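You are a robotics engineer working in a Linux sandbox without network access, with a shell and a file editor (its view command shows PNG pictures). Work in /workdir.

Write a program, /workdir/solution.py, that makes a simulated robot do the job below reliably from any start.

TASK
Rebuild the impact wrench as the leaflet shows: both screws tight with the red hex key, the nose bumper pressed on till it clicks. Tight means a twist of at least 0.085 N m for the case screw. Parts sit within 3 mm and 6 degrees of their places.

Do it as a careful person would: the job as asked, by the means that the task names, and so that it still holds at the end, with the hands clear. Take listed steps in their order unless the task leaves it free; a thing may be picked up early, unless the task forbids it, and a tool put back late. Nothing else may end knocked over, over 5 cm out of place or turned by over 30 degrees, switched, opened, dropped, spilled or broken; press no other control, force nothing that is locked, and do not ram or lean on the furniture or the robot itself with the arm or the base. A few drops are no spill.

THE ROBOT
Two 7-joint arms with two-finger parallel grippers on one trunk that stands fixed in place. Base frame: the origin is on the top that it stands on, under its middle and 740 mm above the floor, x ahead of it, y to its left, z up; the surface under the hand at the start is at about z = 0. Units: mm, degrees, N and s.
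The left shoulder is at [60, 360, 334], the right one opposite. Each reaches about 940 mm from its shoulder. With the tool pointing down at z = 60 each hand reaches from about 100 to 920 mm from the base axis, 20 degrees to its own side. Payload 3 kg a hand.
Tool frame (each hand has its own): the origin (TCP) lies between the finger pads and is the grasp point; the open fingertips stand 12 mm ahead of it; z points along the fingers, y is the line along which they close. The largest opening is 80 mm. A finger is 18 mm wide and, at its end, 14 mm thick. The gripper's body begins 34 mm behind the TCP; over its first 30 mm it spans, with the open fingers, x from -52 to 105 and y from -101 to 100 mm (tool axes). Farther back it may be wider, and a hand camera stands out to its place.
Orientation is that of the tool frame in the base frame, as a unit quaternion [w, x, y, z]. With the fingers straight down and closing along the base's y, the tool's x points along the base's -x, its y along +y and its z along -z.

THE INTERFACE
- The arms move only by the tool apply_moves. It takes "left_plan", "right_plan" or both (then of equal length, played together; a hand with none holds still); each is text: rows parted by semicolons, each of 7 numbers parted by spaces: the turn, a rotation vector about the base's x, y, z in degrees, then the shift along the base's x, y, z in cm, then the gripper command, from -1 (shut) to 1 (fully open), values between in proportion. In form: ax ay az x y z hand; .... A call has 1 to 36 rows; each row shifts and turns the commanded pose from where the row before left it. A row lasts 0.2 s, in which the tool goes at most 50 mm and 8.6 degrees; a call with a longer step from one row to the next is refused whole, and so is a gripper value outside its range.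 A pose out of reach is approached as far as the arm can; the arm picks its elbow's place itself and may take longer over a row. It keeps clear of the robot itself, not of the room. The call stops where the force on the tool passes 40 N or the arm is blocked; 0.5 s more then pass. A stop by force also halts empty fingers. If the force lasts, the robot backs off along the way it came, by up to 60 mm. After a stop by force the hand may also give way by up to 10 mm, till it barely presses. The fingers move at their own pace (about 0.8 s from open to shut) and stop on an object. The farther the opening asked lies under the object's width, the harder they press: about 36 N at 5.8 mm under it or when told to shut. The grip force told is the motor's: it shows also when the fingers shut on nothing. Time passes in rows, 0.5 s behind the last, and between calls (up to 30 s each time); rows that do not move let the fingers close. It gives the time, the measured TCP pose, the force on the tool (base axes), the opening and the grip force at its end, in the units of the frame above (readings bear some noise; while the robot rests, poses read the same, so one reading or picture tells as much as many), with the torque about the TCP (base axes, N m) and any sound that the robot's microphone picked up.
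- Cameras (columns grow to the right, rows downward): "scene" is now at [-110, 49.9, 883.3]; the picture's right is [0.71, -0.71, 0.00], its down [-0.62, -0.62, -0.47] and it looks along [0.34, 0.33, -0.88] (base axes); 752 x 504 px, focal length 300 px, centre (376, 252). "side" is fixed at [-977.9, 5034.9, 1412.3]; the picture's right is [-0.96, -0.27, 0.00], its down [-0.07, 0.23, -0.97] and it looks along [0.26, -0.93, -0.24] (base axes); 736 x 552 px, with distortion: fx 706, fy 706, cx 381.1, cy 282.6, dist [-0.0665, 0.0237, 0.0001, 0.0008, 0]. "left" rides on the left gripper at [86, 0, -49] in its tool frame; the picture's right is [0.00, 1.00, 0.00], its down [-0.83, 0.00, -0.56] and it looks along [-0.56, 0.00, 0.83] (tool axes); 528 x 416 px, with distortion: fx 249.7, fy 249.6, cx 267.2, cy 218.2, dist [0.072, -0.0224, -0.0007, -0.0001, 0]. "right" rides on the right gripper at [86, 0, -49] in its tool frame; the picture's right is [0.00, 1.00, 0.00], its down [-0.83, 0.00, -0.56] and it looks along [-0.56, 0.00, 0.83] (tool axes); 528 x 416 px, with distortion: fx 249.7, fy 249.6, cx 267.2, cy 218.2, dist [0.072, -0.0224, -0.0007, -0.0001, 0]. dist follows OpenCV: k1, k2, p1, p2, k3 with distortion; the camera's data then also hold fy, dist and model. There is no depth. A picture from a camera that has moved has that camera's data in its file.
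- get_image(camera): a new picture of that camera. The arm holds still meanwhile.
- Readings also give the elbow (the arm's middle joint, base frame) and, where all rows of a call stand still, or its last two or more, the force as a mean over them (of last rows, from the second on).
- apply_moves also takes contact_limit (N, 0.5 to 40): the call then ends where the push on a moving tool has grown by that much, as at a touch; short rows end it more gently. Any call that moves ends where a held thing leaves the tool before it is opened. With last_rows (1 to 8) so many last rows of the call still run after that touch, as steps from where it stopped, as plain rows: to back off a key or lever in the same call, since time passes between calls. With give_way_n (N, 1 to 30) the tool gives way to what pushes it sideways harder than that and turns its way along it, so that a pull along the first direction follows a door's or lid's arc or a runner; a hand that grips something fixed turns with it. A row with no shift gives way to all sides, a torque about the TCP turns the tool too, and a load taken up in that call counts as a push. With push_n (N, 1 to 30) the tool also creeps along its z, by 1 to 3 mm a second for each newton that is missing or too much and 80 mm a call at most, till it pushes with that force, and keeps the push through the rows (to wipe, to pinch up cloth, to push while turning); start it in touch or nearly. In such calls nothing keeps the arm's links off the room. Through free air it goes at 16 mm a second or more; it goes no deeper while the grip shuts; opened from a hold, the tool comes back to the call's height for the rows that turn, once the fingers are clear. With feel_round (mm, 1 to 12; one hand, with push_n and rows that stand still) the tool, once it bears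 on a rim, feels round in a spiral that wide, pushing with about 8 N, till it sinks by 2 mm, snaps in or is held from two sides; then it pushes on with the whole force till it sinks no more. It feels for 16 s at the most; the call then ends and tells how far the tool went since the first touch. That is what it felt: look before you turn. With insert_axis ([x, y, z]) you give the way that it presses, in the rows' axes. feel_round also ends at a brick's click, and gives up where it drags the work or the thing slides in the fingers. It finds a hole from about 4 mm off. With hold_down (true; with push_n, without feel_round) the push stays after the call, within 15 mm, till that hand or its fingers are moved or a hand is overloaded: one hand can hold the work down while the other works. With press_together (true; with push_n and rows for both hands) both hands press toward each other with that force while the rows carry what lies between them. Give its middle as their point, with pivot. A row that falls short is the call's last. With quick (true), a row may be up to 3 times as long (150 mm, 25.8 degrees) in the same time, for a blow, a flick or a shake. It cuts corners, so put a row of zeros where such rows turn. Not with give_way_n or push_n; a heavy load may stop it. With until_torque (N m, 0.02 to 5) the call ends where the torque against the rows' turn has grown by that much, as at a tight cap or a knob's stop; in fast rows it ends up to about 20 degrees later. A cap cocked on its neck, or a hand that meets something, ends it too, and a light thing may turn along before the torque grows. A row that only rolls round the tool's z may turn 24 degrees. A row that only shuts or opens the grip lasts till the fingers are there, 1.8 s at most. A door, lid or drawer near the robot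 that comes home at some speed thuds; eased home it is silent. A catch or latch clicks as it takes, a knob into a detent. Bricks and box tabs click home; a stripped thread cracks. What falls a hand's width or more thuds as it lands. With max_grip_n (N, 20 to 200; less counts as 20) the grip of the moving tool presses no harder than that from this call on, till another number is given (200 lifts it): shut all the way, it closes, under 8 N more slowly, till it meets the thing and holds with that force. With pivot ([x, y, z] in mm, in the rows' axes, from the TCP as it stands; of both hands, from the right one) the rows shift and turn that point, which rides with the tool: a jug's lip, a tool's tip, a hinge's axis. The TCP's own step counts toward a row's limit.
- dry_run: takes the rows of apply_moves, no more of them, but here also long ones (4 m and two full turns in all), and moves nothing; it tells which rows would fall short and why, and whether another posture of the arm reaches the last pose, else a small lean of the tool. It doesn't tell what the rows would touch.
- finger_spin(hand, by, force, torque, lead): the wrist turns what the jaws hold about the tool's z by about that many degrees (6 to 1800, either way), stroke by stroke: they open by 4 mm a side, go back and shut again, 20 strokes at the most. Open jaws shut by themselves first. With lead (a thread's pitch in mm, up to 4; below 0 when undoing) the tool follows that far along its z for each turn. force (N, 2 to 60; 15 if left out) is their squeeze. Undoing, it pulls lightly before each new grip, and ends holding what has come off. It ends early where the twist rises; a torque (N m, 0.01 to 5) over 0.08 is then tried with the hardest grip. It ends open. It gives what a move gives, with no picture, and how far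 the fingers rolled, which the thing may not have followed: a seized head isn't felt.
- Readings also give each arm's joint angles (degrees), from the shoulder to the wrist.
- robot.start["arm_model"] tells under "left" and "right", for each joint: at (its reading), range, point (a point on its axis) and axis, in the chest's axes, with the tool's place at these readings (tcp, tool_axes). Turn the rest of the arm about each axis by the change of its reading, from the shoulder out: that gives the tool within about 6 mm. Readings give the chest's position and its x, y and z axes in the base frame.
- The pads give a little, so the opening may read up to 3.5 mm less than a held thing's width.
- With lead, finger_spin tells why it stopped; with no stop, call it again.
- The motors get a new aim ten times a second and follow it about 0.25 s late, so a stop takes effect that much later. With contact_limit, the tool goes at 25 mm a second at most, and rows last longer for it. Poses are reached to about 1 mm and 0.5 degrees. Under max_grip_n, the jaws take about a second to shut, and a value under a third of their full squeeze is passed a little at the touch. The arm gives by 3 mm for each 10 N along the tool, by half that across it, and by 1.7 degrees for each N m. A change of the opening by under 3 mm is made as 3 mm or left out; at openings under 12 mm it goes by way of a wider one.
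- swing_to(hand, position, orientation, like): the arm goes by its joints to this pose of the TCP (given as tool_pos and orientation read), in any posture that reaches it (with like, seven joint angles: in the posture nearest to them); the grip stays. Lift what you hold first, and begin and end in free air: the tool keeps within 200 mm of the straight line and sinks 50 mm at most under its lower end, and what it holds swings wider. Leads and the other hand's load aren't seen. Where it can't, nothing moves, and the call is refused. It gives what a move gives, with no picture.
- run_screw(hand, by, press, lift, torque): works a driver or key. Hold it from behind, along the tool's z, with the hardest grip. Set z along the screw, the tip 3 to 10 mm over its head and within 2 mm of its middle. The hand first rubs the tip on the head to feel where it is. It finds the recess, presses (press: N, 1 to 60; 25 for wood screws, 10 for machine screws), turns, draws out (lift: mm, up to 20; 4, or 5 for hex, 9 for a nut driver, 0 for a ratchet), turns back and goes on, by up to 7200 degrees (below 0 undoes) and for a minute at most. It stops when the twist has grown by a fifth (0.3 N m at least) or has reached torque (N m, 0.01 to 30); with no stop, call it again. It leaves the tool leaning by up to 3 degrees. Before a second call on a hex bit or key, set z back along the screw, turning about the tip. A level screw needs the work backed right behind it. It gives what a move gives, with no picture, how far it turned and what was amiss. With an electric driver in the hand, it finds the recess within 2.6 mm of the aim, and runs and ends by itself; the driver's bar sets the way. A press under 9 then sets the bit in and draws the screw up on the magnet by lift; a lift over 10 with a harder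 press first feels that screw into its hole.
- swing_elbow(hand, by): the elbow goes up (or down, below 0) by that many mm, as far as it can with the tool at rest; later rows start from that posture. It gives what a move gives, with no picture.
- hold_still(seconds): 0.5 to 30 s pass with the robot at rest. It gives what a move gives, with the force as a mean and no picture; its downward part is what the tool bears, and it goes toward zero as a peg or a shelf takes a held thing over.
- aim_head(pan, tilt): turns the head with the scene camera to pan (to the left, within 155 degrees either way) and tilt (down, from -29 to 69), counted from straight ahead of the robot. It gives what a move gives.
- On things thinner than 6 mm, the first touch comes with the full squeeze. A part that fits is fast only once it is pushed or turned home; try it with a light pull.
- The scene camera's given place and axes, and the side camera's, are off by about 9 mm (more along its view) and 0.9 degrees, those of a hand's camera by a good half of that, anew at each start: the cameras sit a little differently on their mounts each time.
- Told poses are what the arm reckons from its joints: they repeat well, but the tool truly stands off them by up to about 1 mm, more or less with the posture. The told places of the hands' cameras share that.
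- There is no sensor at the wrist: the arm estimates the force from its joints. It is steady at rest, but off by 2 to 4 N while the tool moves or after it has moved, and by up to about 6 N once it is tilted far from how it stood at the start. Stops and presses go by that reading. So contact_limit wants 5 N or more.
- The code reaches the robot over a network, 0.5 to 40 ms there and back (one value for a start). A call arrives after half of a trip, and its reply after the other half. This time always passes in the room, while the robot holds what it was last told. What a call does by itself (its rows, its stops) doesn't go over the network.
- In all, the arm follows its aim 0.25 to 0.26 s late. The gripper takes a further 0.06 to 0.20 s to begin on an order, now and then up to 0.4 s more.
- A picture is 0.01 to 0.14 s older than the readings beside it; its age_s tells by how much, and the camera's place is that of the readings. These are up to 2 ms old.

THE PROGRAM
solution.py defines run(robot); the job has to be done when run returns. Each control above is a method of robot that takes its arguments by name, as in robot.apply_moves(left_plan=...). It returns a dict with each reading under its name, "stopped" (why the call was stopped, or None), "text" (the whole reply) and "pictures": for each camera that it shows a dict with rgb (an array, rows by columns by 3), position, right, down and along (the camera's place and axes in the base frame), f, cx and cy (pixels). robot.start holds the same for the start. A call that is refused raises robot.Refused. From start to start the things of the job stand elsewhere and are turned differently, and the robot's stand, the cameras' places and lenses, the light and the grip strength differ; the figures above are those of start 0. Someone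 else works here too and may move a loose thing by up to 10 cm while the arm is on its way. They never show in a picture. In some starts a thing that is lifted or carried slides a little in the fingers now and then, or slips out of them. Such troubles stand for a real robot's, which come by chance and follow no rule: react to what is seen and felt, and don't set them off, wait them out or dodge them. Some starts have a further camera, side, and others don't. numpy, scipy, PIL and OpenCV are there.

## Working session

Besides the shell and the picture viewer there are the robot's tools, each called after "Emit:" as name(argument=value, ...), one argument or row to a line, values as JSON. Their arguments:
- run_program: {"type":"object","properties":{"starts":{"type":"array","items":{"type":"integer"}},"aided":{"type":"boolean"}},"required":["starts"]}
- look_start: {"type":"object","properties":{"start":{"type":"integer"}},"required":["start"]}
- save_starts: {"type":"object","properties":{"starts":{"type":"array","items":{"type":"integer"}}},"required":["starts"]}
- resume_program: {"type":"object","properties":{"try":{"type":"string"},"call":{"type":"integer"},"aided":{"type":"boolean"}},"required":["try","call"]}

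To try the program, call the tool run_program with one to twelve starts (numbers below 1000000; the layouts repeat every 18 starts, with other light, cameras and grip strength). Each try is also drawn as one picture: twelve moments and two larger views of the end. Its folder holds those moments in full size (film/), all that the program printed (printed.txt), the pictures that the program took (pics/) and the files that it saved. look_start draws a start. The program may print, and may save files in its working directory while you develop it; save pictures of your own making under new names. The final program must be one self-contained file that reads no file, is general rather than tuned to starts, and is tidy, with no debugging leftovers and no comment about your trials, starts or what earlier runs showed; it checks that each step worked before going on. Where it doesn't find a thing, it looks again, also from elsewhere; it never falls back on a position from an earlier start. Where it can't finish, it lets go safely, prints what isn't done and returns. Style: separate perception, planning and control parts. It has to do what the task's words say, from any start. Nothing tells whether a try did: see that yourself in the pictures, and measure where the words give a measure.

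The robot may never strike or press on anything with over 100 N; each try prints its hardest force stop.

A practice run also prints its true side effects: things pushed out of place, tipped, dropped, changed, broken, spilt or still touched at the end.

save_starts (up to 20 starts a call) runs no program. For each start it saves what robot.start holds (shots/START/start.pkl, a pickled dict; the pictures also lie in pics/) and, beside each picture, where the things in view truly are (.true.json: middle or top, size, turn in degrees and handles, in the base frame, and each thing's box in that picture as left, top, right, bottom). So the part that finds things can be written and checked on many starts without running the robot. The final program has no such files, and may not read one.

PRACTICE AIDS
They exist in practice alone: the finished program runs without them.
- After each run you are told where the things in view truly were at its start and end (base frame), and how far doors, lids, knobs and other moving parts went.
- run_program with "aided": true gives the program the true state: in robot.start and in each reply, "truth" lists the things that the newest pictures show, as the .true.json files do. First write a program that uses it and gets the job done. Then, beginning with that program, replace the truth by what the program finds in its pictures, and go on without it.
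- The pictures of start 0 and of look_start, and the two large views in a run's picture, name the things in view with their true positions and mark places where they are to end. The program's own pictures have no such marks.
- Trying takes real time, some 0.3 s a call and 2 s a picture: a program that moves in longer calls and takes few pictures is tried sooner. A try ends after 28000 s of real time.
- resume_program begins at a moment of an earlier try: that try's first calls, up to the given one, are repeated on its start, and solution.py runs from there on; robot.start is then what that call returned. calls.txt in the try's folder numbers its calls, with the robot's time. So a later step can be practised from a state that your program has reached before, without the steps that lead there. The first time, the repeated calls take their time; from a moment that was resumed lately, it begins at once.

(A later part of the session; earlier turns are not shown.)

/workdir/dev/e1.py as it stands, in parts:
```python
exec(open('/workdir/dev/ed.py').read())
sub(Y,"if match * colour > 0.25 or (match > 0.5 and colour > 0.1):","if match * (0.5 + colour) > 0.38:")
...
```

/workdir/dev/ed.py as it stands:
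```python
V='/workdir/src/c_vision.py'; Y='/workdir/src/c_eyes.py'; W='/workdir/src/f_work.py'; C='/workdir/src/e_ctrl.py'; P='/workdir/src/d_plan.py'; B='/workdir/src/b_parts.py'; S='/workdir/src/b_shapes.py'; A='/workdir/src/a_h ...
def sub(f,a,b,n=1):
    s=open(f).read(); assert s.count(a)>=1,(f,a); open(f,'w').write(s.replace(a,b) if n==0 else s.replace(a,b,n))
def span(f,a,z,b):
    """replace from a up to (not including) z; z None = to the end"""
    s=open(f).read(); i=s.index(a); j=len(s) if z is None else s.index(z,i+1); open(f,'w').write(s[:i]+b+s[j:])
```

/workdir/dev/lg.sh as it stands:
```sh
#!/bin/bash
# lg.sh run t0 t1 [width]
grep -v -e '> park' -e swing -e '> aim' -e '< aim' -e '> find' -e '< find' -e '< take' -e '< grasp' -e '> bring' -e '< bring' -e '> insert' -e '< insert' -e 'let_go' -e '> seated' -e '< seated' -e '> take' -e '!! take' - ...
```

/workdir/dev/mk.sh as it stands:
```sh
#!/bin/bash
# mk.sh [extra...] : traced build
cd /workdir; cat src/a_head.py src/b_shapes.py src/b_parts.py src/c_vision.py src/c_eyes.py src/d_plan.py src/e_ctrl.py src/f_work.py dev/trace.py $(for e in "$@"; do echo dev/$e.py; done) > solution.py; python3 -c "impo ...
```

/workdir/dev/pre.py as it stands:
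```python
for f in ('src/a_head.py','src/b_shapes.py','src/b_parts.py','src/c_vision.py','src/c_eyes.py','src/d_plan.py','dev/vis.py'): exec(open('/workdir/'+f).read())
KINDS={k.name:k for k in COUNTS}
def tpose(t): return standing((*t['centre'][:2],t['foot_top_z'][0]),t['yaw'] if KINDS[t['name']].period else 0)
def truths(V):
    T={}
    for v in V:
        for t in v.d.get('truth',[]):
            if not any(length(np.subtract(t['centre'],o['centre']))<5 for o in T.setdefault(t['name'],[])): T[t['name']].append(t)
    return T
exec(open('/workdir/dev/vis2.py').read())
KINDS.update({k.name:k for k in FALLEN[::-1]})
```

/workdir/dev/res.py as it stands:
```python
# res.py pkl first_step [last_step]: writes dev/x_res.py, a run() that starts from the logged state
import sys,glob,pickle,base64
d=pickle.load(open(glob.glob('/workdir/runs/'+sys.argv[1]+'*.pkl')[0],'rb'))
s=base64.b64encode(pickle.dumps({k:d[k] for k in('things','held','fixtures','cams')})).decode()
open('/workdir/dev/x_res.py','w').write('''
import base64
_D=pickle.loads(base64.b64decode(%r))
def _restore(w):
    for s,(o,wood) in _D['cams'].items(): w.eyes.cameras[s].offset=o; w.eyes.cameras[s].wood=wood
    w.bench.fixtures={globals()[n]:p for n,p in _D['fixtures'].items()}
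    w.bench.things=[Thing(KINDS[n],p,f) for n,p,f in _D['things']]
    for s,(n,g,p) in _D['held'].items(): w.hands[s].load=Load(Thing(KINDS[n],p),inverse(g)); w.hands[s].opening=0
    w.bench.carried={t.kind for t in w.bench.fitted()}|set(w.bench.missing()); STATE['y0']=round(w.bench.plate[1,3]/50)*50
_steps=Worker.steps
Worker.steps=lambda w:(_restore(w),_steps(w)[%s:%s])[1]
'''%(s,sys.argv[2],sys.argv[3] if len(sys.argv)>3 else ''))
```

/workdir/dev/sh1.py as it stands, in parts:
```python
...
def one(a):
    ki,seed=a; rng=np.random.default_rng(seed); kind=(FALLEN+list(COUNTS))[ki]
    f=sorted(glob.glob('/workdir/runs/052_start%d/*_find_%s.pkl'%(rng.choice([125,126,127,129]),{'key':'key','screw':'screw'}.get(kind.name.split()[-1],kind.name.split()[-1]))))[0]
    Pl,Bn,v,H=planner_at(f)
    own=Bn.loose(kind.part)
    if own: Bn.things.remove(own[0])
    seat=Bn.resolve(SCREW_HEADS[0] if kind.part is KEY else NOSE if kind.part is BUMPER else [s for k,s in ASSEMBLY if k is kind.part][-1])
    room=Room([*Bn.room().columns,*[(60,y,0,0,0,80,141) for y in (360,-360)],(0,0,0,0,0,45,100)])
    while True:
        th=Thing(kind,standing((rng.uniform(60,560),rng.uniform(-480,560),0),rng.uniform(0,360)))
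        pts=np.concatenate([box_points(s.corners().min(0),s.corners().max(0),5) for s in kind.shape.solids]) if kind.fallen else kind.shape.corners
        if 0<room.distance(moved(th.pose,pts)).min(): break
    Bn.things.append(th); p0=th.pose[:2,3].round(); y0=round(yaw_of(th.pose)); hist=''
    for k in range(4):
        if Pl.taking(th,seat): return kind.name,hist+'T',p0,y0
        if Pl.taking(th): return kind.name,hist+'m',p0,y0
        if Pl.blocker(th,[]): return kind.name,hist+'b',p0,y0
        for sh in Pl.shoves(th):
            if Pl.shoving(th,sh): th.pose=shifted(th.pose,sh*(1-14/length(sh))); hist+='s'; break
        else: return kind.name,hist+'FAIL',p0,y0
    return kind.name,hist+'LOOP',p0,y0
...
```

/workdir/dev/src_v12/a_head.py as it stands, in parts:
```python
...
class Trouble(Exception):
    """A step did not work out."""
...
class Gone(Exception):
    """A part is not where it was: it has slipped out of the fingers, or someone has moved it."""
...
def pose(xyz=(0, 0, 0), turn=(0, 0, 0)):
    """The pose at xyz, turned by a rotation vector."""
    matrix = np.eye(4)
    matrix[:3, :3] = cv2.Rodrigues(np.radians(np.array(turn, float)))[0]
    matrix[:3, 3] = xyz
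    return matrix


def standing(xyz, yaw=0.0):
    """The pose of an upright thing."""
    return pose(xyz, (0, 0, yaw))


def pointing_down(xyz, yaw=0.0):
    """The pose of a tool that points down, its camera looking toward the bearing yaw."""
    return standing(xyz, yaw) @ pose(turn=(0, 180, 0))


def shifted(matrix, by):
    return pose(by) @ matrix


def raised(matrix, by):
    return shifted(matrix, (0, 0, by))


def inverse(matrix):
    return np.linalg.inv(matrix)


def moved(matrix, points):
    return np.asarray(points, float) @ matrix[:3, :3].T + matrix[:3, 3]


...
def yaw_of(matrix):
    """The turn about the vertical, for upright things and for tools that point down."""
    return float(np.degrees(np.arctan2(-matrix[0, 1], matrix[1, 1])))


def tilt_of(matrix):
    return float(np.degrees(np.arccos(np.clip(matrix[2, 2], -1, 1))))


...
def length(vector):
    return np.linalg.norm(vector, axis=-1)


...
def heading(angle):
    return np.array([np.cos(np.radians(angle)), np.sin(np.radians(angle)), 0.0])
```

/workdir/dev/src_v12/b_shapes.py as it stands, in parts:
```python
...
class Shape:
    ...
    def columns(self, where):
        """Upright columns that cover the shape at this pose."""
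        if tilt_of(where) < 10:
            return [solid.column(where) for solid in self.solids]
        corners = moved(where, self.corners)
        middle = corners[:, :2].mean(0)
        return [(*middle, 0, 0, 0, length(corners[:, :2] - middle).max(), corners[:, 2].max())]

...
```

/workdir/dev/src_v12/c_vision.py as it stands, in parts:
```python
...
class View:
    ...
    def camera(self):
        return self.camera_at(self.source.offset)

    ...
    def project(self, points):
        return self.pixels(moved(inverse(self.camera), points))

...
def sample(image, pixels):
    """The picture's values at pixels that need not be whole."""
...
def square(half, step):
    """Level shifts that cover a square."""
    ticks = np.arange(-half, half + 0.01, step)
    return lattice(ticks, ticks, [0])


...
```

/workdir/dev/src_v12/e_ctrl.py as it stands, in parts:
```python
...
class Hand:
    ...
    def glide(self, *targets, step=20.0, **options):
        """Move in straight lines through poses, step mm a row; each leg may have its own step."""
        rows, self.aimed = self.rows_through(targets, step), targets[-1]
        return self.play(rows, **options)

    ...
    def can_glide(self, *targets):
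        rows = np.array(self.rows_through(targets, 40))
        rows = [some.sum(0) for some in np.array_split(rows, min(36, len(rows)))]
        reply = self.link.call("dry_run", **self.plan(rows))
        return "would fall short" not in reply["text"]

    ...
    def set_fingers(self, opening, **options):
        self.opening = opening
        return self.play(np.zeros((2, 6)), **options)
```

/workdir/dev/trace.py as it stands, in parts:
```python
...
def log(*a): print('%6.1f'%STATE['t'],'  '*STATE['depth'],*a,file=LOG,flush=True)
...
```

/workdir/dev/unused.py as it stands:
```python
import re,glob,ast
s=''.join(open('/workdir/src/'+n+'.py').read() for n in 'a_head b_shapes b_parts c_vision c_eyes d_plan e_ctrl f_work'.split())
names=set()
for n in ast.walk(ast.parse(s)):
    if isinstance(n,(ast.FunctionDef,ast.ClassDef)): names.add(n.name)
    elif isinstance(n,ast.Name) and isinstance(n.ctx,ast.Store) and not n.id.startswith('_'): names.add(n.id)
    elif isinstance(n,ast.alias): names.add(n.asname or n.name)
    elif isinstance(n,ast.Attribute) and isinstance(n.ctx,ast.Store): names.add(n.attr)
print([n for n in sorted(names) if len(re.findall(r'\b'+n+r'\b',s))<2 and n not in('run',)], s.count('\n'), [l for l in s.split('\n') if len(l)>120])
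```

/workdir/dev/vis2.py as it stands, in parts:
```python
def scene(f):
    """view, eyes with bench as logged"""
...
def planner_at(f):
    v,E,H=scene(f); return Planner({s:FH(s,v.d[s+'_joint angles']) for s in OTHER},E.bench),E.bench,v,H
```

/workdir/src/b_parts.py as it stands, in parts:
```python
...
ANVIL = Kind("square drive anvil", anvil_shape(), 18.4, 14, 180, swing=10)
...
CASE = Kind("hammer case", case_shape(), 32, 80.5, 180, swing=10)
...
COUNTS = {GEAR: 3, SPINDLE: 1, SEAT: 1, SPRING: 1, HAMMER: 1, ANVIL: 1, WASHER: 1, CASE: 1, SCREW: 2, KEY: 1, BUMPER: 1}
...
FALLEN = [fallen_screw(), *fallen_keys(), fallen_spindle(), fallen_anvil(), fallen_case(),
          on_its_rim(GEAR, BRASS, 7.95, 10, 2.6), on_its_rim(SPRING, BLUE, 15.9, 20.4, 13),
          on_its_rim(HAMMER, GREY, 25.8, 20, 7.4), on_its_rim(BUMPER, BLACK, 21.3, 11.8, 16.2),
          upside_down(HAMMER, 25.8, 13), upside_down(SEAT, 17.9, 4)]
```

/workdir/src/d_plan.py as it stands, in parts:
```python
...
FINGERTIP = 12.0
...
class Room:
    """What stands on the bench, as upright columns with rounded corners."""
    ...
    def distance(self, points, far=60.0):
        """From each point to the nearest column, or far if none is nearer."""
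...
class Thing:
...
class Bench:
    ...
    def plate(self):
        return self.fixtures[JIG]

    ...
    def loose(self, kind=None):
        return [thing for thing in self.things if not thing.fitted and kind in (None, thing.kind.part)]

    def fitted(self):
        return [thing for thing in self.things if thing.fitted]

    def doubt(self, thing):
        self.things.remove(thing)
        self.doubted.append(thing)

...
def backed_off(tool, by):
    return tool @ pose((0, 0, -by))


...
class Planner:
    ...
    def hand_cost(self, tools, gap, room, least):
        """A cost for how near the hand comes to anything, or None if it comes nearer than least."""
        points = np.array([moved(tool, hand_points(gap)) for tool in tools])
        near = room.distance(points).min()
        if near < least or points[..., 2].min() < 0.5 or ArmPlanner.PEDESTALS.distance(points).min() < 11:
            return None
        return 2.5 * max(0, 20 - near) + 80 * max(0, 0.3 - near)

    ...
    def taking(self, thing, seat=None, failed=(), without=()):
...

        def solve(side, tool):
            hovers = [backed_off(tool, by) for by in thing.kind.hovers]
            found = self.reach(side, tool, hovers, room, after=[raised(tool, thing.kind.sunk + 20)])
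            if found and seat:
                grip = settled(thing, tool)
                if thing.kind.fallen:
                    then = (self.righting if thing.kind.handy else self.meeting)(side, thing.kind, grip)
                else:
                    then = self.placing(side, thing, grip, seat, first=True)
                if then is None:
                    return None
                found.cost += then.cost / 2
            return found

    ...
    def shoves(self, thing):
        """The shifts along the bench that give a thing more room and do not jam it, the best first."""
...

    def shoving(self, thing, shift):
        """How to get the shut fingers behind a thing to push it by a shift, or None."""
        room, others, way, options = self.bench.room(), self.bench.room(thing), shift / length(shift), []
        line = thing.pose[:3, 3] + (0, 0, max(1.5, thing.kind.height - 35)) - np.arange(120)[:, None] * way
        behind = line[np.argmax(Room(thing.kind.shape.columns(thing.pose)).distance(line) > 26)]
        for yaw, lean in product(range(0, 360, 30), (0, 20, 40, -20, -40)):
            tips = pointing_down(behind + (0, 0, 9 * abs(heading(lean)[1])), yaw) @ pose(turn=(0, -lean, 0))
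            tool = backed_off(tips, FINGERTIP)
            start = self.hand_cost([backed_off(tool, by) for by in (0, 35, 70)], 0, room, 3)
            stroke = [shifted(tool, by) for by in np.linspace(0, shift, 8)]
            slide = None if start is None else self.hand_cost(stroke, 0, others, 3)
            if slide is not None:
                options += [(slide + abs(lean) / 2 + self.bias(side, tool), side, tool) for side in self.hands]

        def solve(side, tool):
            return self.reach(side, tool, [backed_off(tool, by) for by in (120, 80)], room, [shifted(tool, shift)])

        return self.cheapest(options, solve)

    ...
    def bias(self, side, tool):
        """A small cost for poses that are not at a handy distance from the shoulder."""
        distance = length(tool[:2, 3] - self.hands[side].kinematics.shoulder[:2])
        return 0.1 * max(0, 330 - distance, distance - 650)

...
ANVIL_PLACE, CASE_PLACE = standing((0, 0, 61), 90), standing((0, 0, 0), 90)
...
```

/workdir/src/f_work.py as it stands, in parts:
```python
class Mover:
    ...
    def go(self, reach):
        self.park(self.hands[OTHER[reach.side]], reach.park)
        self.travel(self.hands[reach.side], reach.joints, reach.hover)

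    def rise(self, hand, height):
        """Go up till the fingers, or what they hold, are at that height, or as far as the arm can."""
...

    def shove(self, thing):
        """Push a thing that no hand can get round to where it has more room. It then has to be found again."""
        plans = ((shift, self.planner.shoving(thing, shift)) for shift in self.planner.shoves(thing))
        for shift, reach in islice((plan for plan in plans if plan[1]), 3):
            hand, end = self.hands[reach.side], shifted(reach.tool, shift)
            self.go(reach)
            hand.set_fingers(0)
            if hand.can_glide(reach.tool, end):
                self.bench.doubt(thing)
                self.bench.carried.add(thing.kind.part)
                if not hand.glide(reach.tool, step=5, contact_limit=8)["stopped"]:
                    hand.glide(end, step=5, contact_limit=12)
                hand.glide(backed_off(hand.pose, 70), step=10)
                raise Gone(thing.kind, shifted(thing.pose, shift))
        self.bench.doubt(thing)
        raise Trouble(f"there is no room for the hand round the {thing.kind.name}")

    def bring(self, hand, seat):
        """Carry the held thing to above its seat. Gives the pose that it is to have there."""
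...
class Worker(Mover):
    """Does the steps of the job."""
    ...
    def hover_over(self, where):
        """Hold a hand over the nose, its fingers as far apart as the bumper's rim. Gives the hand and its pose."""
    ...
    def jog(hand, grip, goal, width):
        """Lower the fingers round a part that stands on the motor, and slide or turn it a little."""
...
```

```bash
cd /workdir && python3 - <<'E'
exec(open('/workdir/dev/ed.py').read())
span(P,'''    def shoving(self, thing, shift):''','''        def solve(side, tool):
            return self.reach(side, tool, [backed_off(tool, by) for by in (120, 80)]''','''    def shoving(self, thing, shift, gap):
        """How to get the fingers to a thing to slide it by a shift, or None: shut behind it, or open round its front."""
        room, others, way, options = self.bench.room(), self.bench.room(thing), shift / length(shift), []
        body = Room(thing.kind.shape.columns(thing.pose))
        middle = thing.pose[:3, 3] + (0, 0, max(1.5, thing.kind.height - 35))
        if gap:
            inside = [spot for spot in middle + square(120, 2) if body.distance(spot, 1) < -1.5]
            spots = [max(inside, key=way.dot) + by * way for by in (-5, 2)]
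        else:
            line = middle - np.arange(120)[:, None] * way
            spots = [line[np.argmax(body.distance(line) > 26)]]
        for spot, yaw, lean in product(spots, range(0, 360, 15 if gap else 30), (0, 14, 27, -20, -40)):
            tips = pointing_down(spot + (0, 0, 9 * abs(heading(lean)[1])), yaw) @ pose(turn=(0, -lean, 0))
            tool = backed_off(tips, FINGERTIP)
            start = self.hand_cost([backed_off(tool, by) for by in (0, 35, 70)], gap, room, 3)
            stroke = [shifted(tool, by) for by in np.linspace(0, shift, 8)]
            slide = None if start is None else self.hand_cost(stroke, gap, others, 3)
            if slide is not None:
                options += [(slide + abs(lean) / 2 + self.bias(side, tool), side, tool) for side in self.hands]

''')
sub(P,'''            inside = [spot for spot in middle + square(120, 2) if body.distance(spot, 1) < -1.5]
            spots = [max(inside, key=way.dot) + by * way for by in (-5, 2)]
''','''            field = middle + square(120, 2)
            front = max(field[body.distance(field) < -1.5], key=way.dot)
            spots = [front - 5 * way, front + 2 * way]
''')
sub(P,'''            field = middle + square(120, 2)
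            front = max(field[body.distance(field) < -1.5], key=way.dot)''','''            around = middle + square(120, 2)
            front = max(around[body.distance(around) < -1.5], key=way.dot)''')
span(W,'''    def shove(self, thing):''','''        self.bench.doubt(thing)
        raise Trouble(f"there is no room''','''    def shove(self, thing):
        """Push or drag a thing that no hand can take to where it has more room. It then has to be found again."""
        plans = ((shift, gap, self.planner.shoving(thing, shift, gap))
                 for gap, shift in product((0, thing.kind.opening), self.planner.shoves(thing)))
        for shift, gap, reach in islice((plan for plan in plans if plan[2]), 3):
            hand, end = self.hands[reach.side], shifted(reach.tool, shift)
            self.go(reach)
            hand.set_fingers(gap)
            if hand.can_glide(reach.tool, end):
                self.bench.doubt(thing)
                self.bench.carried.add(thing.kind.part)
                if not hand.glide(reach.tool, step=5, contact_limit=8)["stopped"]:
                    hand.set_fingers(0)
                    hand.glide(end, step=5, contact_limit=12)
                    hand.set_fingers(gap)
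                hand.glide(backed_off(hand.pose, 70), step=10)
                raise Gone(thing.kind, shifted(thing.pose, shift))
''')
s=open('dev/sh1.py').read()
s=s.replace('''        for sh in Pl.shoves(th):
            if Pl.shoving(th,sh): th.pose=shifted(th.pose,sh*(1-14/length(sh))); hist+='s'; break''','''        for gap,sh in product((0,kind.opening),Pl.shoves(th)):
            if Pl.shoving(th,sh,gap): th.pose=shifted(th.pose,sh*(1-14*(not gap)/length(sh))); hist+='d' if gap else 's'; break''')
open('dev/sh1.py','w').write(s)
E
python3 dev/unused.py; cat > dev/t64.py <<'E'
exec(open('/workdir/dev/pre.py').read())
Pl,Bn,v,H=planner_at('runs/055_start135/0253_search.pkl')
kind=[k for k in FALLEN if k.part is ANVIL][0]
th=Thing(kind,standing((116.8,273.2,0),-155.6)); Bn.things=[t for t in Bn.things if t.kind.part is not ANVIL]+[th]
for gap,sh in product((0,kind.opening),Pl.shoves(th)):
    t=time.time(); r=Pl.shoving(th,sh,gap); print(gap,sh.round(),r and (r.side,r.tool[:3,3].round(),round(yaw_of(r.tool)),round(180-tilt_of(r.tool)),round(r.cost)),'%.1fs'%(time.time()-t))
print([(i,k.name) for i,k in enumerate(FALLEN+list(COUNTS))],os.cpu_count())
E
python3 dev/t64.py
```

```text
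['__post_init__'] 2607 ['        """How to get the fingers to a thing to slide it by a shift, or None: shut behind it, or open round its front."""']
0 [ 98. -70.   0.] None 0.2s
0 [  50. -109.    0.] None 0.2s
0 [ -12. -119.    0.] None 0.2s
0 [119. -12.   0.] None 0.2s
0 [-70. -98.   0.] None 0.1s
0 [109.  50.   0.] None 0.2s
0 [ 25. -55.   0.] None 0.2s
0 [ 49. -35.   0.] None 0.2s
0 [ -6. -60.   0.] None 0.2s
0 [60. -6.  0.] None 0.2s
0 [-35. -49.   0.] None 0.1s
0 [55. 25.  0.] None 0.2s
34.4 [ 98. -70.   0.] ('right', array([151., 259.,  16.]), 150, 27, 26) 0.8s
34.4 [  50. -109.    0.] ('right', array([148., 257.,  16.]), 150, 27, 27) 0.8s
34.4 [ -12. -119.    0.] None 0.6s
34.4 [119. -12.   0.] ('right', array([152., 260.,  16.]), 150, 27, 26) 0.8s
34.4 [-70. -98.   0.] None 0.6s
34.4 [109.  50.   0.] None 0.6s
34.4 [ 25. -55.   0.] ('right', array([148., 257.,  16.]), 150, 27, 27) 0.8s
34.4 [ 49. -35.   0.] ('right', array([151., 259.,  16.]), 150, 27, 26) 0.8s
34.4 [ -6. -60.   0.] None 0.6s
34.4 [60. -6.  0.] ('right', array([152., 260.,  16.]), 150, 27, 26) 0.8s
34.4 [-35. -49.   0.] None 0.6s
34.4 [55. 25.  0.] None 0.6s
[(0, 'fallen case screw'), (1, 'fallen red hex key'), (2, 'fallen red hex key'), (3, 'fallen red hex key'), (4, 'fallen ring gear spindle'), (5, 'fallen square drive anvil'), (6, 'fallen hammer case'), (7, 'fallen planet gear'), (8, 'fallen hammer spring'), (9, 'fallen striking hammer'), (10, 'fallen nose bumper'), (11, 'fallen striking hammer'), (12, 'fallen spring seat'), (13, 'planet gear'), (14, 'ring gear spindle'), (15, 'spring seat'), (16, 'hammer spring'), (17, 'striking hammer'), (18, 'square drive anvil'), (19, 'thrust washer'), (20, 'hammer case'), (21, 'case screw'), (22, 'red hex key'), (23, 'nose bumper')] 2
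```

```bash
cd /workdir && python3 - <<'E'
exec(open('/workdir/dev/ed.py').read())
sub(P,'''"""How to get the fingers to a thing to slide it by a shift, or None: shut behind it, or open round its front."""''','''"""How to get the fingers to a thing to slide it by a shift, or None. Shut, they go behind; open, round it."""''')
E
python3 dev/unused.py; grep -n "^25[0-5] " runs/055_start135/calls.txt; grep -c REFUSED runs/055_start135/log.txt; grep -n "#25[0-3]\|#24[5-9]" runs/055_start135/log.txt | cut -c1-150; python3 dev/res.py 055_start135/0253 8 9 && bash dev/mk.sh x_res x_cut && sync
```

```text
['__post_init__'] 2607 []
250:250 357.3 s swing_to
251:251 360.4 s swing_to
252:252 361.7 s apply_moves
253:253 361.7 s get_image
254:254 364.8 s get_image
255:255 370.6 s swing_to
0
424: 353.9        #246 apply r <162.9 277.9 104.2 y143.1 t27.1> F [ 1.  -1.   0.7] gap 0.0   stopped in row 4 (right hand): the held thing left the to
425: 355.2        #247 apply r <162.9 277.9 103.9 y143.1 t27.1> F [ 0.6 -0.5  0.2] gap 26.0   
429: 356.2  #249 apply r <162.9 277.4 142.1 y143.2 t27.0> F [ 1.1 -1.1  0.4] gap 26.0   
431: 357.3    #250 swing r <161.5 277.4 192.6 y143.2 t27.0> F [ 0.8 -0.4  0.1] gap 26.0  dq1 
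432: 360.4    #251 swing r <162.7 235.1 250.3 y-90.2 t34.2> F [ 0.7  0.5 -0.3] gap 26.0  dq2 
433: 361.7    #252 apply r <162.7 235.0 250.4 y-90.2 t34.2> F [ 1.   0.3 -0.2] gap 79.6   
```

Emit:
resume_program(
  try="055_start135",
  call=253,
)

```text
start 135: the program ran to its end; ended at 546 s after 102 calls; force stops 0; side effects: none; picture: runs/058_start135/film.png
truly, at the start (base frame, mm): planet gear middle [403.0, 47.0, 5.0], turned -4.0 degrees; planet gear middle [372.0, 221.0, 5.0], turned -35.0 degrees; planet gear middle [491.0, 53.0, 5.0], turned 37.0 degrees; ring gear spindle middle [149.0, -251.0, 34.0], turned -38.0 degrees; spring seat middle [166.0, 53.0, 6.0], turned 146.0 degrees; hammer spring middle [83.0, 73.0, 11.0], turned -110.0 degrees; striking hammer middle [262.0, 212.0, 13.0], turned -115.0 degrees; square drive anvil middle [158.0, 281.0, 25.0], turned 173.0 degrees; thrust washer middle [290.0, -225.0, 14.0], turned -90.0 degrees; hammer case middle [166.0, -116.0, 46.0], turned -122.0 degrees; case screw middle [225.0, -285.0, 40.0], turned -90.0 degrees; case screw middle [225.0, -335.0, 40.0], turned -90.0 degrees; nose bumper middle [412.0, -257.0, 6.0], turned 42.0 degrees; leaflet middle [663.0, -81.0, 133.0], turned -95.0 degrees; red hex key middle [225.0, -410.0, 62.0], turned 0.0 degrees
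truly, at the end (base frame, mm): ring gear spindle middle [285.0, -101.0, 104.0], turned -148.0 degrees; spring seat middle [284.0, -101.0, 92.0], turned -110.0 degrees; striking hammer middle [285.0, -101.0, 125.0], turned -94.0 degrees; square drive anvil middle [285.0, -101.0, 155.0], turned -92.0 degrees; thrust washer middle [290.0, -225.0, 14.0], turned -90.0 degrees; hammer case middle [166.0, -116.0, 46.0], turned -122.0 degrees; case screw middle [225.0, -285.0, 40.0], turned -90.0 degrees; case screw middle [225.0, -335.0, 40.0], turned -90.0 degrees; nose bumper middle [412.0, -257.0, 6.0], turned 42.0 degrees; red hex key middle [225.0, -410.0, 62.0], turned 0.0 degrees
t464 #40 Gone the fallen square drive anvil does not stay where it is meant to be
t503 #68 Gone the fallen square drive anvil does not stay where it is meant to be
```

```bash
cd /workdir && bash dev/lg.sh 058_start135 0 480 150 | head -40; cat > dev/x_jolt.py <<'E'

_true=Worker.true_case; _J=dict(n=0)
def _jolt(w,about,turn):
    case=next(t for t in w.bench.fitted() if t.kind is CASE)
    hand,above=w.hover_over(raised(w.bench.plate@CASE_PLACE,135))
    grip=pointing_down(moved(case.pose,(0,0,92.5)),yaw_of(above)); pivot=pose(moved(case.pose,about))
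    log('JOLT',about,turn); w.jog(hand,grip,pivot@standing((0,0,0),turn)@inverse(pivot)@grip,CASE.width); w.rise(hand,200); return hand
def _true2(w):
    _J['n']+=1; sign=1 if round(w.bench.plate[1,3]/50)%2 else -1
    if _J['n']==1: _jolt(w,(0,0,0),9*sign)
    if _J['n']==3: return _jolt(w,(41,0,0),4.5*sign)
    return _true(w)
Worker.true_case=_true2
E
bash dev/mk.sh x_jolt x_cut3 && sync
```

```text
0 > fit square drive anvil seat<0 0 20 y0 t0>
361 M square drive anvil m0.00 [0 0 0 0 0 -8.] 
367 M square drive anvil m0.22 [-3.1 -2.2 -0.2 0.7 0.6 -10 ] 
372 M square drive anvil m0.17 [2.3 2.4 -0.4 0.2 0.3 7.4] 
372 > search
383 #10 l <436.7 378.3 251.2 y-30.1 t34.4> F [1.7 1.3 0.4] gap 80 
410 LEADS [<128.9 302.2 0 y66.9 t0>]
410 LEADS [<127.9 304.6 0 y80.3 t0>]
410 LEADS [<180.8 -75.1 0 y96.1 t0>]
410 LEADS [<116.8 266.8 0 y-136.9 t0>]
410 LEADS [<133.9 282.9 0 y24.3 t0> <198.7 -100.8 0 y-6.4 t0>]
410 STOCK + anvil<116.4 272.7 0 y-155.6 t0> 
410 > make_room anvil<116.4 272.7 0 y-155.6 t0> seat<285.3 -100.4 131 y86.7 t0> []
410 > shove anvil<116.4 272.7 0 y-155.6 t0>
447 #34 r <176.1 209.2 123.5 y120 t26.9> F [0.8 -1.4 1.4] gap 34.4 
452 #36 r <148.3 256.3 16.1 y120 t27> F [0.6 -0.4 1.2] gap 34.4 {cl: 8} 
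454 #37 r <148.2 256.3 16 y120.1 t27.1> F [0.3 -0.5 1.1] gap 7.6 
459 #38 r <245.6 186.9 15.7 y120 t27> F [-0.2 -0.1 0 ] gap 7.6 {cl: 12} 
461 #39 r <245.6 186.9 15.6 y120 t27> F [0.3 -0.2 -0.2] gap 34.6 
463 #40 r <261.2 160.2 77.8 y120 t26.9> F [1 -1.1 1.2] gap 34.6 
463 !! shove Gone('the fallen square drive anvil does not stay where it is meant to be')
463 !! make_room Gone('the fallen square drive anvil does not stay where it is meant to be')
465 #42 r <261.3 160.1 142.2 y120 t27> F [-0.1 -1.1 0.4] gap 34.6 
465 > search <214 202.8 0 y-155.6 t0>
470 #45 r <251 225.2 250.8 y30.1 t34.3> F [2.4 -0.9 0.7] gap 80 
470 LEADS [<214 200.4 0 y-149.6 t0>]
475 STOCK + anvil<213.4 200.8 0 y-149.3 t0> 
475 > fit square drive anvil seat<0 0 20 y0 t0>
475 > grasp anvil<213.4 200.8 0 y-149.3 t0> Reach(right <210.4 198.9 14.1 y30.7 t8> hover119 c45 q[77 19 -1 128 -12 28 56.])
```

Emit:
run_program(
  starts=[144,141],
)

```text
start 144: the program ran to its end; ended at 2482 s after 1127 calls; force stops 0; side effects: none; picture: runs/059_start144/film.png
truly, at the start (base frame, mm): planet gear middle [369.0, 388.0, 5.0], turned -153.0 degrees; planet gear middle [140.0, 166.0, 5.0], turned -161.0 degrees; ring gear spindle middle [432.0, 508.0, 34.0], turned -16.0 degrees; spring seat middle [292.0, 497.0, 6.0], turned 2.0 degrees; hammer spring middle [356.0, 245.0, 11.0], turned -99.0 degrees; striking hammer middle [270.0, 278.0, 13.0], turned 108.0 degrees; square drive anvil middle [142.0, 467.0, 25.0], turned 94.0 degrees; thrust washer middle [290.0, 25.0, 14.0], turned -90.0 degrees; hammer case middle [382.0, 14.0, 46.0], turned -49.0 degrees; nose bumper middle [327.0, -100.0, 6.0], turned 65.0 degrees; leaflet middle [609.0, 209.0, 133.0], turned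 -96.0 degrees; red hex key middle [225.0, -160.0, 62.0], turned 0.0 degrees
truly, at the end (base frame, mm): ring gear spindle middle [284.0, 150.0, 104.0], turned -106.0 degrees; striking hammer middle [284.0, 150.0, 125.0], turned 90.0 degrees; square drive anvil middle [284.0, 150.0, 155.0], turned -90.0 degrees; hammer case middle [284.0, 150.0, 116.0], turned -90.0 degrees; case screw middle [285.0, 109.0, 105.0], turned -133.0 degrees; case screw middle [285.0, 191.0, 105.0], turned -56.0 degrees; nose bumper middle [327.0, -100.0, 6.0], turned 65.0 degrees; red hex key middle [262.0, 8.0, 9.0], turned 16.0 degrees
t447 #263 Trouble the grip is out of reach
t467 #275 Trouble the grip is out of reach
t503 #302 Gone the square drive anvil does not stay where it is meant to be
t805 #530 Gone the red hex key does not stay where it is meant to be
t808 #533 Trouble there is no room for the hand round the fallen red hex key
t847 #556 Trouble there is no room for the hand round the fallen red hex key
t918 #582 Trouble there is no room for the hand round the fallen red hex key
t1040 #616 Trouble there is no room for the hand round the fallen red hex key
t1134 #648 Gone the fallen red hex key does not stay where it is meant to be
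t1402 #742 Gone the fallen red hex key does not stay where it is meant to be
t1597 #811 Gone the fallen red hex key does not stay where it is meant to be
t1886 #915 Gone the fallen red hex key does not stay where it is meant to be
t1904 #922 Trouble there is no room for the hand round the fallen red hex key
t2178 #1016 Trouble the red hex key is not to be seen
t2209 #1038 Trouble there is no room for the hand round the fallen red hex key
t2281 #1064 Trouble there is no room for the hand round the fallen red hex key
t2354 #1090 Trouble there is no room for the hand round the fallen red hex key
t2464 #1120 Gone the fallen red hex key does not stay where it is meant to be
t2476 #1125 Trouble there is no room for the hand round the fallen red hex key
t2476 #1125 Trouble there is no room for the hand round the fallen red hex key
Stopped because there is no room for the hand round the fallen red hex key. Not done: tighten a case screw; tighten a case screw; put the key back; press the nose bumper on; check the anvil.

start 141: the program ran to its end; ended at 2867 s after 1304 calls; force stops 0; side effects: none; picture: runs/059_start141/film.png
truly, at the start (base frame, mm): planet gear middle [164.0, 170.0, 5.0], turned 9.0 degrees; planet gear middle [527.0, -54.0, 5.0], turned 62.0 degrees; planet gear middle [286.0, 189.0, 5.0], turned -177.0 degrees; ring gear spindle middle [193.0, -236.0, 35.0], turned -10.0 degrees; spring seat middle [513.0, 134.0, 6.0], turned 171.0 degrees; hammer spring middle [195.0, 57.0, 11.0], turned -115.0 degrees; striking hammer middle [366.0, 66.0, 13.0], turned -76.0 degrees; square drive anvil middle [447.0, 50.0, 25.0], turned -9.0 degrees; thrust washer middle [290.0, -225.0, 14.0], turned -90.0 degrees; hammer case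 middle [155.0, -111.0, 46.0], turned 70.0 degrees; case screw middle [225.0, -285.0, 40.0], turned -90.0 degrees; case screw middle [225.0, -335.0, 40.0], turned -90.0 degrees; nose bumper middle [352.0, -245.0, 6.0], turned -119.0 degrees; red hex key middle [225.0, -410.0, 62.0], turned 0.0 degrees; leaflet middle [660.0, -169.0, 133.0], turned -90.0 degrees
truly, at the end (base frame, mm): planet gear middle [278.0, -112.0, 75.0], turned -95.0 degrees; planet gear middle [298.0, -100.0, 75.0], turned 73.0 degrees; planet gear middle [278.0, -88.0, 75.0], turned -103.0 degrees; ring gear spindle middle [284.0, -100.0, 104.0], turned 94.0 degrees; spring seat middle [284.0, -100.0, 92.0], turned 170.0 degrees; hammer spring middle [284.0, -101.0, 100.0], turned -86.0 degrees; striking hammer middle [284.0, -100.0, 125.0], turned -91.0 degrees; square drive anvil middle [284.0, -100.0, 155.0], turned 90.0 degrees; thrust washer middle [284.0, -101.0, 140.0], turned 15.0 degrees; hammer case middle [285.0, -101.0, 116.0], turned 90.0 degrees; case screw middle [285.0, -59.0, 100.0], turned -66.0 degrees; case screw middle [285.0, -141.0, 100.0], turned 94.0 degrees; nose bumper middle [285.0, -101.0, 154.0], turned -149.0 degrees; red hex key middle [223.0, -410.0, 62.0], turned 0.0 degrees
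t612 #459 Trouble the case screw does not go in
t612 #459 Trouble could not bring the case screw to its place
t1307 #721 Trouble a screw does not come tight
```

```bash
cd /workdir; python3 dev/unused.py; bash dev/lg.sh 059_start144 600 930 170 | grep -v "^[0-9]* #[0-9]* [lr] .*gap [0-9.]* $" | head -110
```

```text
['__post_init__'] 2607 []
600 #373 r <290.1 24.3 20 y90 t0> F [-1.4 -0.2 1.4] gap 51.8 {cl: 8} 
604 WAY 3 [16 5 -9 -23 2 18 126.]
604 LEVEL 11 3 dq126
609 WAY 1 [8 0 -8 0 2 0 -1.]
610 grip m0.67 [-0.2 0 -0.2 0.1 -0.6 0 ] 
610 M square drive anvil m0.61 [-0.5 0.1 -0.3 0 0 0.6] 
611 grip m0.74 [-2 0 0.6 -0.1 0.2 0 ] 
611 M square drive anvil m0.58 [-0.3 -0.3 -0.2 0 0 0.3] 
619 #386 r <282.1 151.2 150.4 y-29.9 t0> F [0.2 -2.1 1.4] gap 35 {cl: 6} T
622 M thrust washer m0.72 [-2.4 0.9 0.3 -0.7 -0.9 0 ] 
622 > fit hammer case seat<0 0 0 y90 t0>
622 > grasp case<499.1 -120.4 0 y-89.5 t0> Reach(right <499.1 -120.4 92.5 y-29.5 t0> hover65 c19 q[23 8 5 137 -1 34 59.])
628 M hammer case m0.69 [0.2 0.2 0 0 0 0 ] 
630 M hammer case m0.65 [0 -0.2 0 0 0 0.1] 
633 #399 r <499.5 -119.5 92.9 y-29.9 t0.2> F [-3.1 -2.2 0.8] gap 47.9 {cl: 8} 
637 WAY 2 [18 2 20 -16 -2 14 39.]
637 LEVEL 4 2 dq39
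641 WAY 1 [-1 0 1 0 0 0 0.]
641 grip m0.74 [-0.8 -0.2 -0.3 0 0.1 0 ] 
641 M fixture m0.81 [-0.9 0.1 -0.1 0 0 -0.4] <283.2 150.8 69.9 y-0.1 t0>
643 grip m0.72 [-0.8 -0.2 -0.3 0 0.1 0 ] 
643 M fixture m0.83 [-0.9 0 0.1 0 0 -0.8] <283.2 150.8 70.1 y-0.4 t0>
652 #412 r <282.2 151.4 192.6 y-30.5 t0.1> F [-1.9 -0.6 -1.9] gap 31.4 {cl: 6} 
655 #413 r <282.2 151.3 164.6 y-30.5 t0.2> F [-2.1 1.1 -1.1] gap 31.4 {cl: 6} T
657 #414 r <282.3 151.8 164.4 y-30.5 t0.1> F [-2.7 -0.4 5.1] gap 31.4 {push: 7} 
661 M hammer case m0.67 [-0.9 0 -0.3 0.1 0.3 3.2] 
661 > fit_screw seat<41 0 5.5 y0 t0>
666 JOLT (0, 0, 0) 9
671 #424 r <281.6 151.6 161.8 y90.2 t0.3> F [-0.3 -0.9 1.7] gap 52.4 {cl: 8} 
676 > true_case
678 > follow right case<282.2 151.1 70 y-86.9 t0>
678 M hammer case m0.66 [0.4 -0.6 0 0 0 9.4] 
678 < follow True
682 #435 r <282.5 150.8 162.2 y90.3 t0.1> F [-1 -3.1 2.2] gap 51.8 {cl: 8} 
691 > follow right case<282.7 150.5 70 y-77.5 t0>
691 M hammer case m0.73 [1.2 -0.2 -0.1 0 0 -11.2] 
691 < follow True
691 < true_case right
691 > grasp screw<224.7 -34.6 4 y0 t0> Reach(right <226.8 -36.8 79 y135 t0> hover72 c28 q[60 -10 2 163 1 28 -73.])
698 M case screw m0.74 [-0.1 0 0 0 0 0 ] 
699 M case screw m0.77 [0.3 -0.5 0 0 0 0 ] 
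702 #450 r <227.1 -37.6 79 y135 t0> F [-1.9 -1.5 2.3] gap 25.5 {cl: 8} 
706 WAY 1 [-30 17 31 -33 -1 16 46.]
706 LEVEL 4 1 dq46
708 WAY 1 [-25 0 25 0 1 0 -0.]
710 grip m0.72 [0 0 0.2 0.4 -0.5 0 ] 
710 M hammer case m0.67 [-0.3 -0.3 -0.6 0 0 -0.3] 
712 grip m0.75 [0 0 0.2 0.4 -0.4 0 ] 
712 M hammer case m0.72 [-0.1 -0.3 -0.6 0 0 0 ] 
720 #463 r <284.9 106.4 148.7 y91.1 t0.5> F [-2.8 -0.2 1.9] gap 8.7 {cl: 6} 
724 > true_case
727 > follow right case<283.8 150.3 70 y-88.7 t0>
727 M hammer case m0.68 [0 -0.1 -0.2 0 0 0 ] 
727 < follow True
727 < true_case right
727 M case screw m0.47 [-0.2 -0.5 0 0.1 -0.1 0 ] 
727 > fit_screw seat<-41 0 5.5 y0 t0>
729 JOLT (41, 0, 0) 4.5
733 #475 r <283.4 150.1 162.2 y90.2 t0.1> F [-0.8 -0.8 2.3] gap 51.5 {cl: 8} 
738 > grasp screw<224.9 -84.3 4 y0 t0> Reach(right <226.4 -81.7 79 y-120 t0> hover72 c61 q[59 -17 0 170 0 28 -181.])
746 M case screw m0.69 [-0.3 0 0 0 0 0 ] 
747 M case screw m0.66 [0.1 -0.1 0 0 0 0 ] 
750 #489 r <226.4 -81.4 79.1 y-120 t0.1> F [-0.4 -1.4 1 ] gap 25.8 {cl: 8} 
754 WAY 2 [-29 41 41 -56 -9 19 -16.]
754 LEVEL 6 2 dq56
758 WAY 1 [-35 3 37 0 -11 1 7.]
760 grip m0.73 [-0.1 0 -0.1 -0.4 -0.4 0 ] 
760 M hammer case m0.63 [-2 0.3 -0.4 0 0 3.3] 
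762 grip m0.64 [0.1 0 -0.1 -0.2 -0.1 0 ] 
762 M hammer case m0.67 [-2 0.4 -0.1 0 0 3.5] 
770 #502 r <282.5 194.3 148.3 y-85.4 t0.4> F [-1.4 -2.6 1 ] gap 8.4 {cl: 6} 
774 > true_case
778 > follow right case<283.9 150.2 70 y-88.6 t0>
778 M hammer case m0.70 [0.1 -0.2 -0.1 0 0 -1.7] 
778 < follow True
778 < true_case right
778 M case screw m0.73 [0.2 0.4 0.1 -0.3 -0.1 0 ] 
778 > tighten seat<41 0 71 y0 t0>
778 > grasp key<225.2 -159 4 y-0.5 t0> Reach(left <225.2 -159 114 y179.5 t0> hover72 c23 q[76 11 -4 128 1 41 -109.])
793 M red hex key m0.57 [1.3 -0.3 0 0 0 0.7] 
794 M red hex key m0.69 [-0.2 0.1 0 0 0 -0.1] 
797 #523 l <226.3 -159 113.9 y180 t0.3> F [-1.3 0.5 1.7] gap 31.1 {cl: 8} 
801 WAY 1 [-24 -44 0 31 1 13 65.]
801 LEVEL 5 1 dq65
803 #529 l <285.7 38.7 306.9 y-114.9 t0.5> F [-2 0.1 -1.6] gap 0 heard: thud | : the held thing left the tool
804 !! bring Gone('the red hex key does not stay where it is meant to be')
804 !! tighten Gone('the red hex key does not stay where it is meant to be')
804 > search <285.8 38.7 307.1 y-114.9 t0.4>
808 STOCK + key<258.8 15.8 0 y107 t0> 
808 > tighten seat<41 0 71 y0 t0>
808 > make_room key<258.8 15.8 0 y107 t0> seat<283.7 109 141 y-90.4 t0> []
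808 > shove key<258.8 15.8 0 y107 t0>
808 !! shove Trouble('there is no room for the hand round the fallen red hex key')
808 !! make_room Trouble('there is no room for the hand round the fallen red hex key')
808 !! tighten Trouble('there is no room for the hand round the fallen red hex key')
808 > tighten seat<41 0 71 y0 t0>
808 > search
846 LEADS [<257.6 16.1 0 y106.6 t0> <234.9 95.1 0 y-74 t0>]
846 LEADS [<263.9 18.1 0 y106.4 t0> <246.1 98 12 y-75.1 t0>]
846 LEADS [<259.6 17 0 y106.6 t0> <235.5 95.5 0 y-73.1 t0>]
846 LEADS [<266.1 9.1 0 y105.4 t0>]
846 STOCK + key<257.6 16.1 0 y106.6 t0> 
846 > make_room key<257.6 16.1 0 y106.6 t0> seat<283.7 109 141 y-90.4 t0> []
846 > shove key<257.6 16.1 0 y106.6 t0>
846 !! shove Trouble('there is no room for the hand round the fallen red hex key')
846 !! make_room Trouble('there is no room for the hand round the fallen red hex key')
846 !! tighten Trouble('there is no room for the hand round the fallen red hex key')
846 > tighten seat<41 0 71 y0 t0>
846 > search
917 LEADS [<257.5 15.6 0 y106.6 t0> <236.7 95.5 0 y-74.4 t0>]
```

View /workdir/runs/059_start144/film.png

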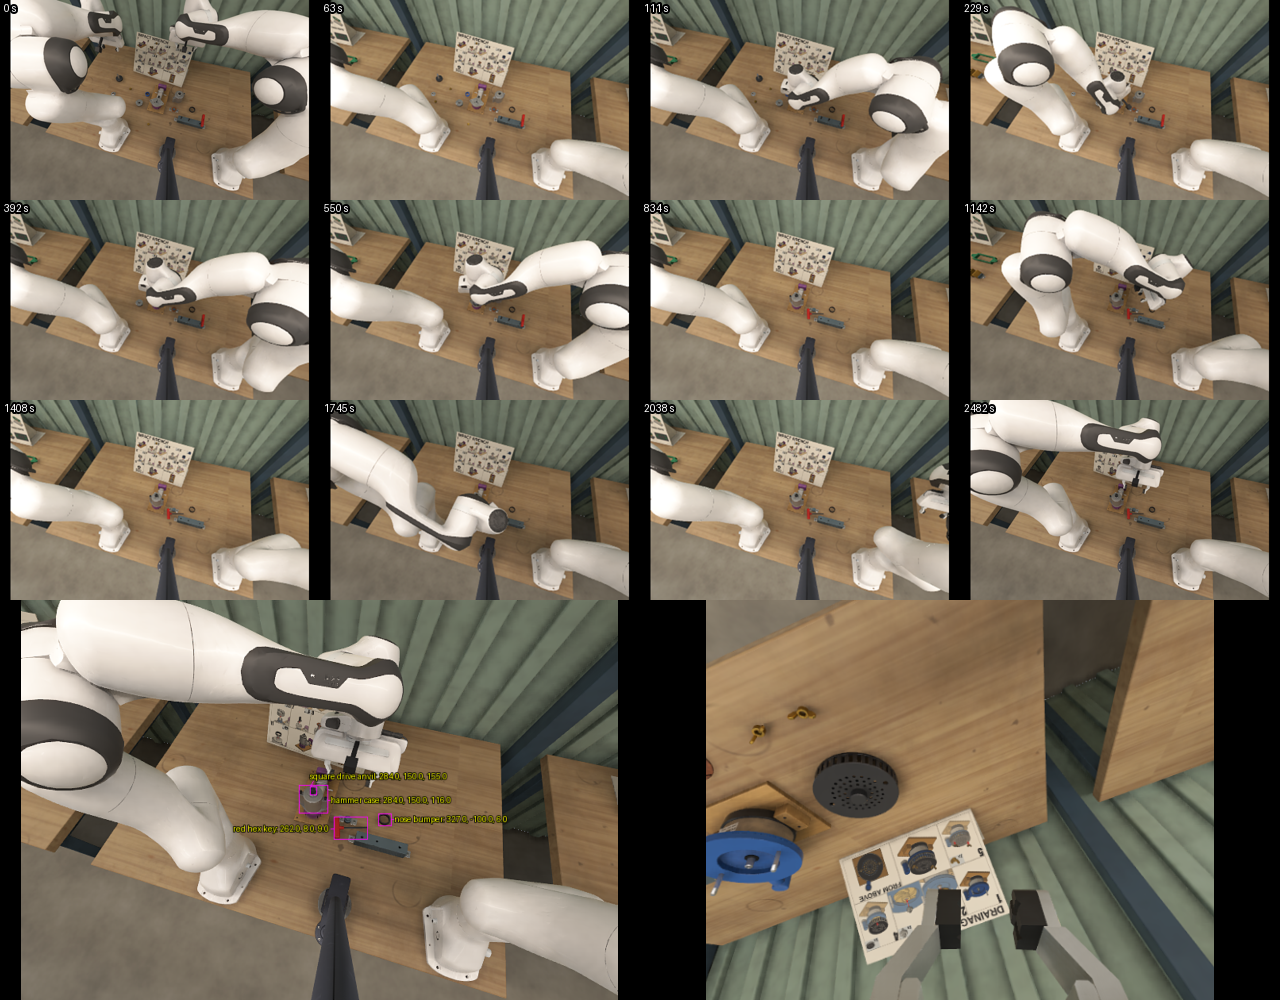

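```bash
cd /workdir; ls runs/059_start144/ | grep -A3 "^053" | head; cat > dev/t65.py <<'E'
exec(open('/workdir/dev/pre.py').read())
from PIL import Image, ImageDraw
def ortho(v,B,x0,x1,y0,y1,z=0,s=2.5):
    xs=np.arange(x1,x0,-1/s); ys=np.arange(y1,y0,-1/s)
    X,Y=np.meshgrid(xs,ys,indexing='ij'); P=np.stack([X,Y,np.full_like(X,z)],-1)
    px=v.project(P); im=sample(v.rgb,px)*v.inside(px,0)[...,None]
    im=Image.fromarray(im.astype(np.uint8)); d=ImageDraw.Draw(im)
    for x,y,yaw,hx,hy,r,top in B.room().columns:
        if top>300: continue
        pts=[moved(standing((x,y,0),yaw),(np.sign(np.cos(a))*hx+r*np.cos(a),np.sign(np.sin(a))*hy+r*np.sin(a),0)) for a in np.linspace(0.01,6.29,40)]
        d.line([((y1-p[1])*s,(x1-p[0])*s) for p in pts],fill=(0,255,255))
    return im
ims=[]
fs=sorted(glob.glob('runs/059_start144/*search*.pkl'))
for f in [x for x in fs if x.split('/')[-1]>'0530'][:1]+[x for x in fs if x.split('/')[-1]>'1120'][:1]:
    v,E,H=scene(f); print(f,v.camera[:3,3].round(),[(t.kind.name,t.pose[:3,3].round()) for t in E.bench.loose()]); ims.append(ortho(v,E.bench,160,400,-130,160))
W=sum(i.width for i in ims); out=Image.new('RGB',(W,ims[0].height)); x=0
for i in ims: out.paste(i,(x,0)); x+=i.width
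out.save('/tmp/o.png')
E
python3 dev/t65.py; grep -n "STOCK\|> shove\|> grasp\|!! shove" runs/059_start144/log.txt | awk -F: '{print $2}' | awk '$1>800' | cut -c1-150 | head -50
```

```text
0533_search.pkl
0535_search.pkl
0537_search.pkl
0539_search.pkl
0541_search.pkl
0550_search.pkl
0552_search.pkl
runs/059_start144/0533_search.pkl [282.  36. 338.] [('nose bumper', array([326., -99.,   0.]))]
runs/059_start144/1125_search.pkl [212.  41. 338.] [('nose bumper', array([326., -99.,   0.]))]
 808.2    STOCK + key<258.8 15.8 0.0 y107.0 t0.0> 
 808.2          > shove key<258.8 15.8 0.0 y107.0 t0.0>
 808.2            !! shove Trouble('there is no room for the hand round the fallen red hex key')
 846.8      STOCK + key<257.6 16.1 0.0 y106.6 t0.0> 
 846.8          > shove key<257.6 16.1 0.0 y106.6 t0.0>
 846.8            !! shove Trouble('there is no room for the hand round the fallen red hex key')
 917.5      STOCK + key<258.4 14.5 0.0 y106.4 t0.0> 
 917.5          > shove key<258.4 14.5 0.0 y106.4 t0.0>
 917.5            !! shove Trouble('there is no room for the hand round the fallen red hex key')
1039.8      STOCK + key<258.9 16.0 0.0 y106.6 t0.0> 
1039.8          > shove key<258.9 16.0 0.0 y106.6 t0.0>
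1039.8            !! shove Trouble('there is no room for the hand round the fallen red hex key')
1122.3      STOCK + key<248.5 39.3 -0.0 y109.1 t0.0> 
1122.3        > grasp key<248.5 39.3 -0.0 y109.1 t0.0> Reach(left <249.9 35.5 72.0 y109.1 t0.0> hover65 c44 q[  66.   -6.   -7.  161.   -2.   25. -190
1365.7    STOCK + key<246.6 56.5 0.0 y107.4 t0.0> 
1365.7        > grasp key<246.6 56.5 0.0 y107.4 t0.0> Reach(right <246.6 56.5 92.0 y107.4 t0.0> hover71 c67 q[103.   2. -37. 146.   2.  33. -43.])
1584.5    STOCK + key<247.2 38.7 -0.0 y110.0 t0.0> 
1584.5        > grasp key<247.2 38.7 -0.0 y110.0 t0.0> Reach(left <248.6 35.0 72.0 y110.0 t0.0> hover65 c43 q[  61.   -6.   -1.  161.   -0.   25. -190
1850.0    STOCK + key<246.3 56.5 0.0 y-72.7 t0.0> 
1850.0        > grasp key<246.3 56.5 0.0 y-72.7 t0.0> Reach(right <246.3 56.5 92.0 y107.3 t0.0> hover71 c67 q[ 28.   2.  38. 146.  -2.  33. -40.])
1904.0    STOCK + key<258.8 15.9 0.0 y106.8 t0.0> 
1904.0          > shove key<258.8 15.9 0.0 y106.8 t0.0>
1904.0            !! shove Trouble('there is no room for the hand round the fallen red hex key')
2209.2      STOCK + key<257.6 15.5 0.0 y106.6 t0.0> 
2209.2          > shove key<257.6 15.5 0.0 y106.6 t0.0>
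2209.2            !! shove Trouble('there is no room for the hand round the fallen red hex key')
2281.1      STOCK + key<264.2 18.0 0.0 y106.2 t0.0> 
2281.1          > shove key<264.2 18.0 0.0 y106.2 t0.0>
2281.1            !! shove Trouble('there is no room for the hand round the fallen red hex key')
2354.2      STOCK + key<258.3 14.3 0.0 y106.4 t0.0> 
2354.2          > shove key<258.3 14.3 0.0 y106.4 t0.0>
2354.2            !! shove Trouble('there is no room for the hand round the fallen red hex key')
2426.7      STOCK + key<209.7 44.2 -0.0 y105.6 t0.0> 
2426.7        > grasp key<209.7 44.2 -0.0 y105.6 t0.0> Reach(right <209.7 44.2 92.0 y105.6 t0.0> hover71 c54 q[ 51.  -2.  19. 150.   1.  32. -37.])
2476.3    STOCK + key<258.8 15.8 -0.0 y107.0 t0.0> 
2476.3          > shove key<258.8 15.8 -0.0 y107.0 t0.0>
2476.3            !! shove Trouble('there is no room for the hand round the fallen red hex key')
```

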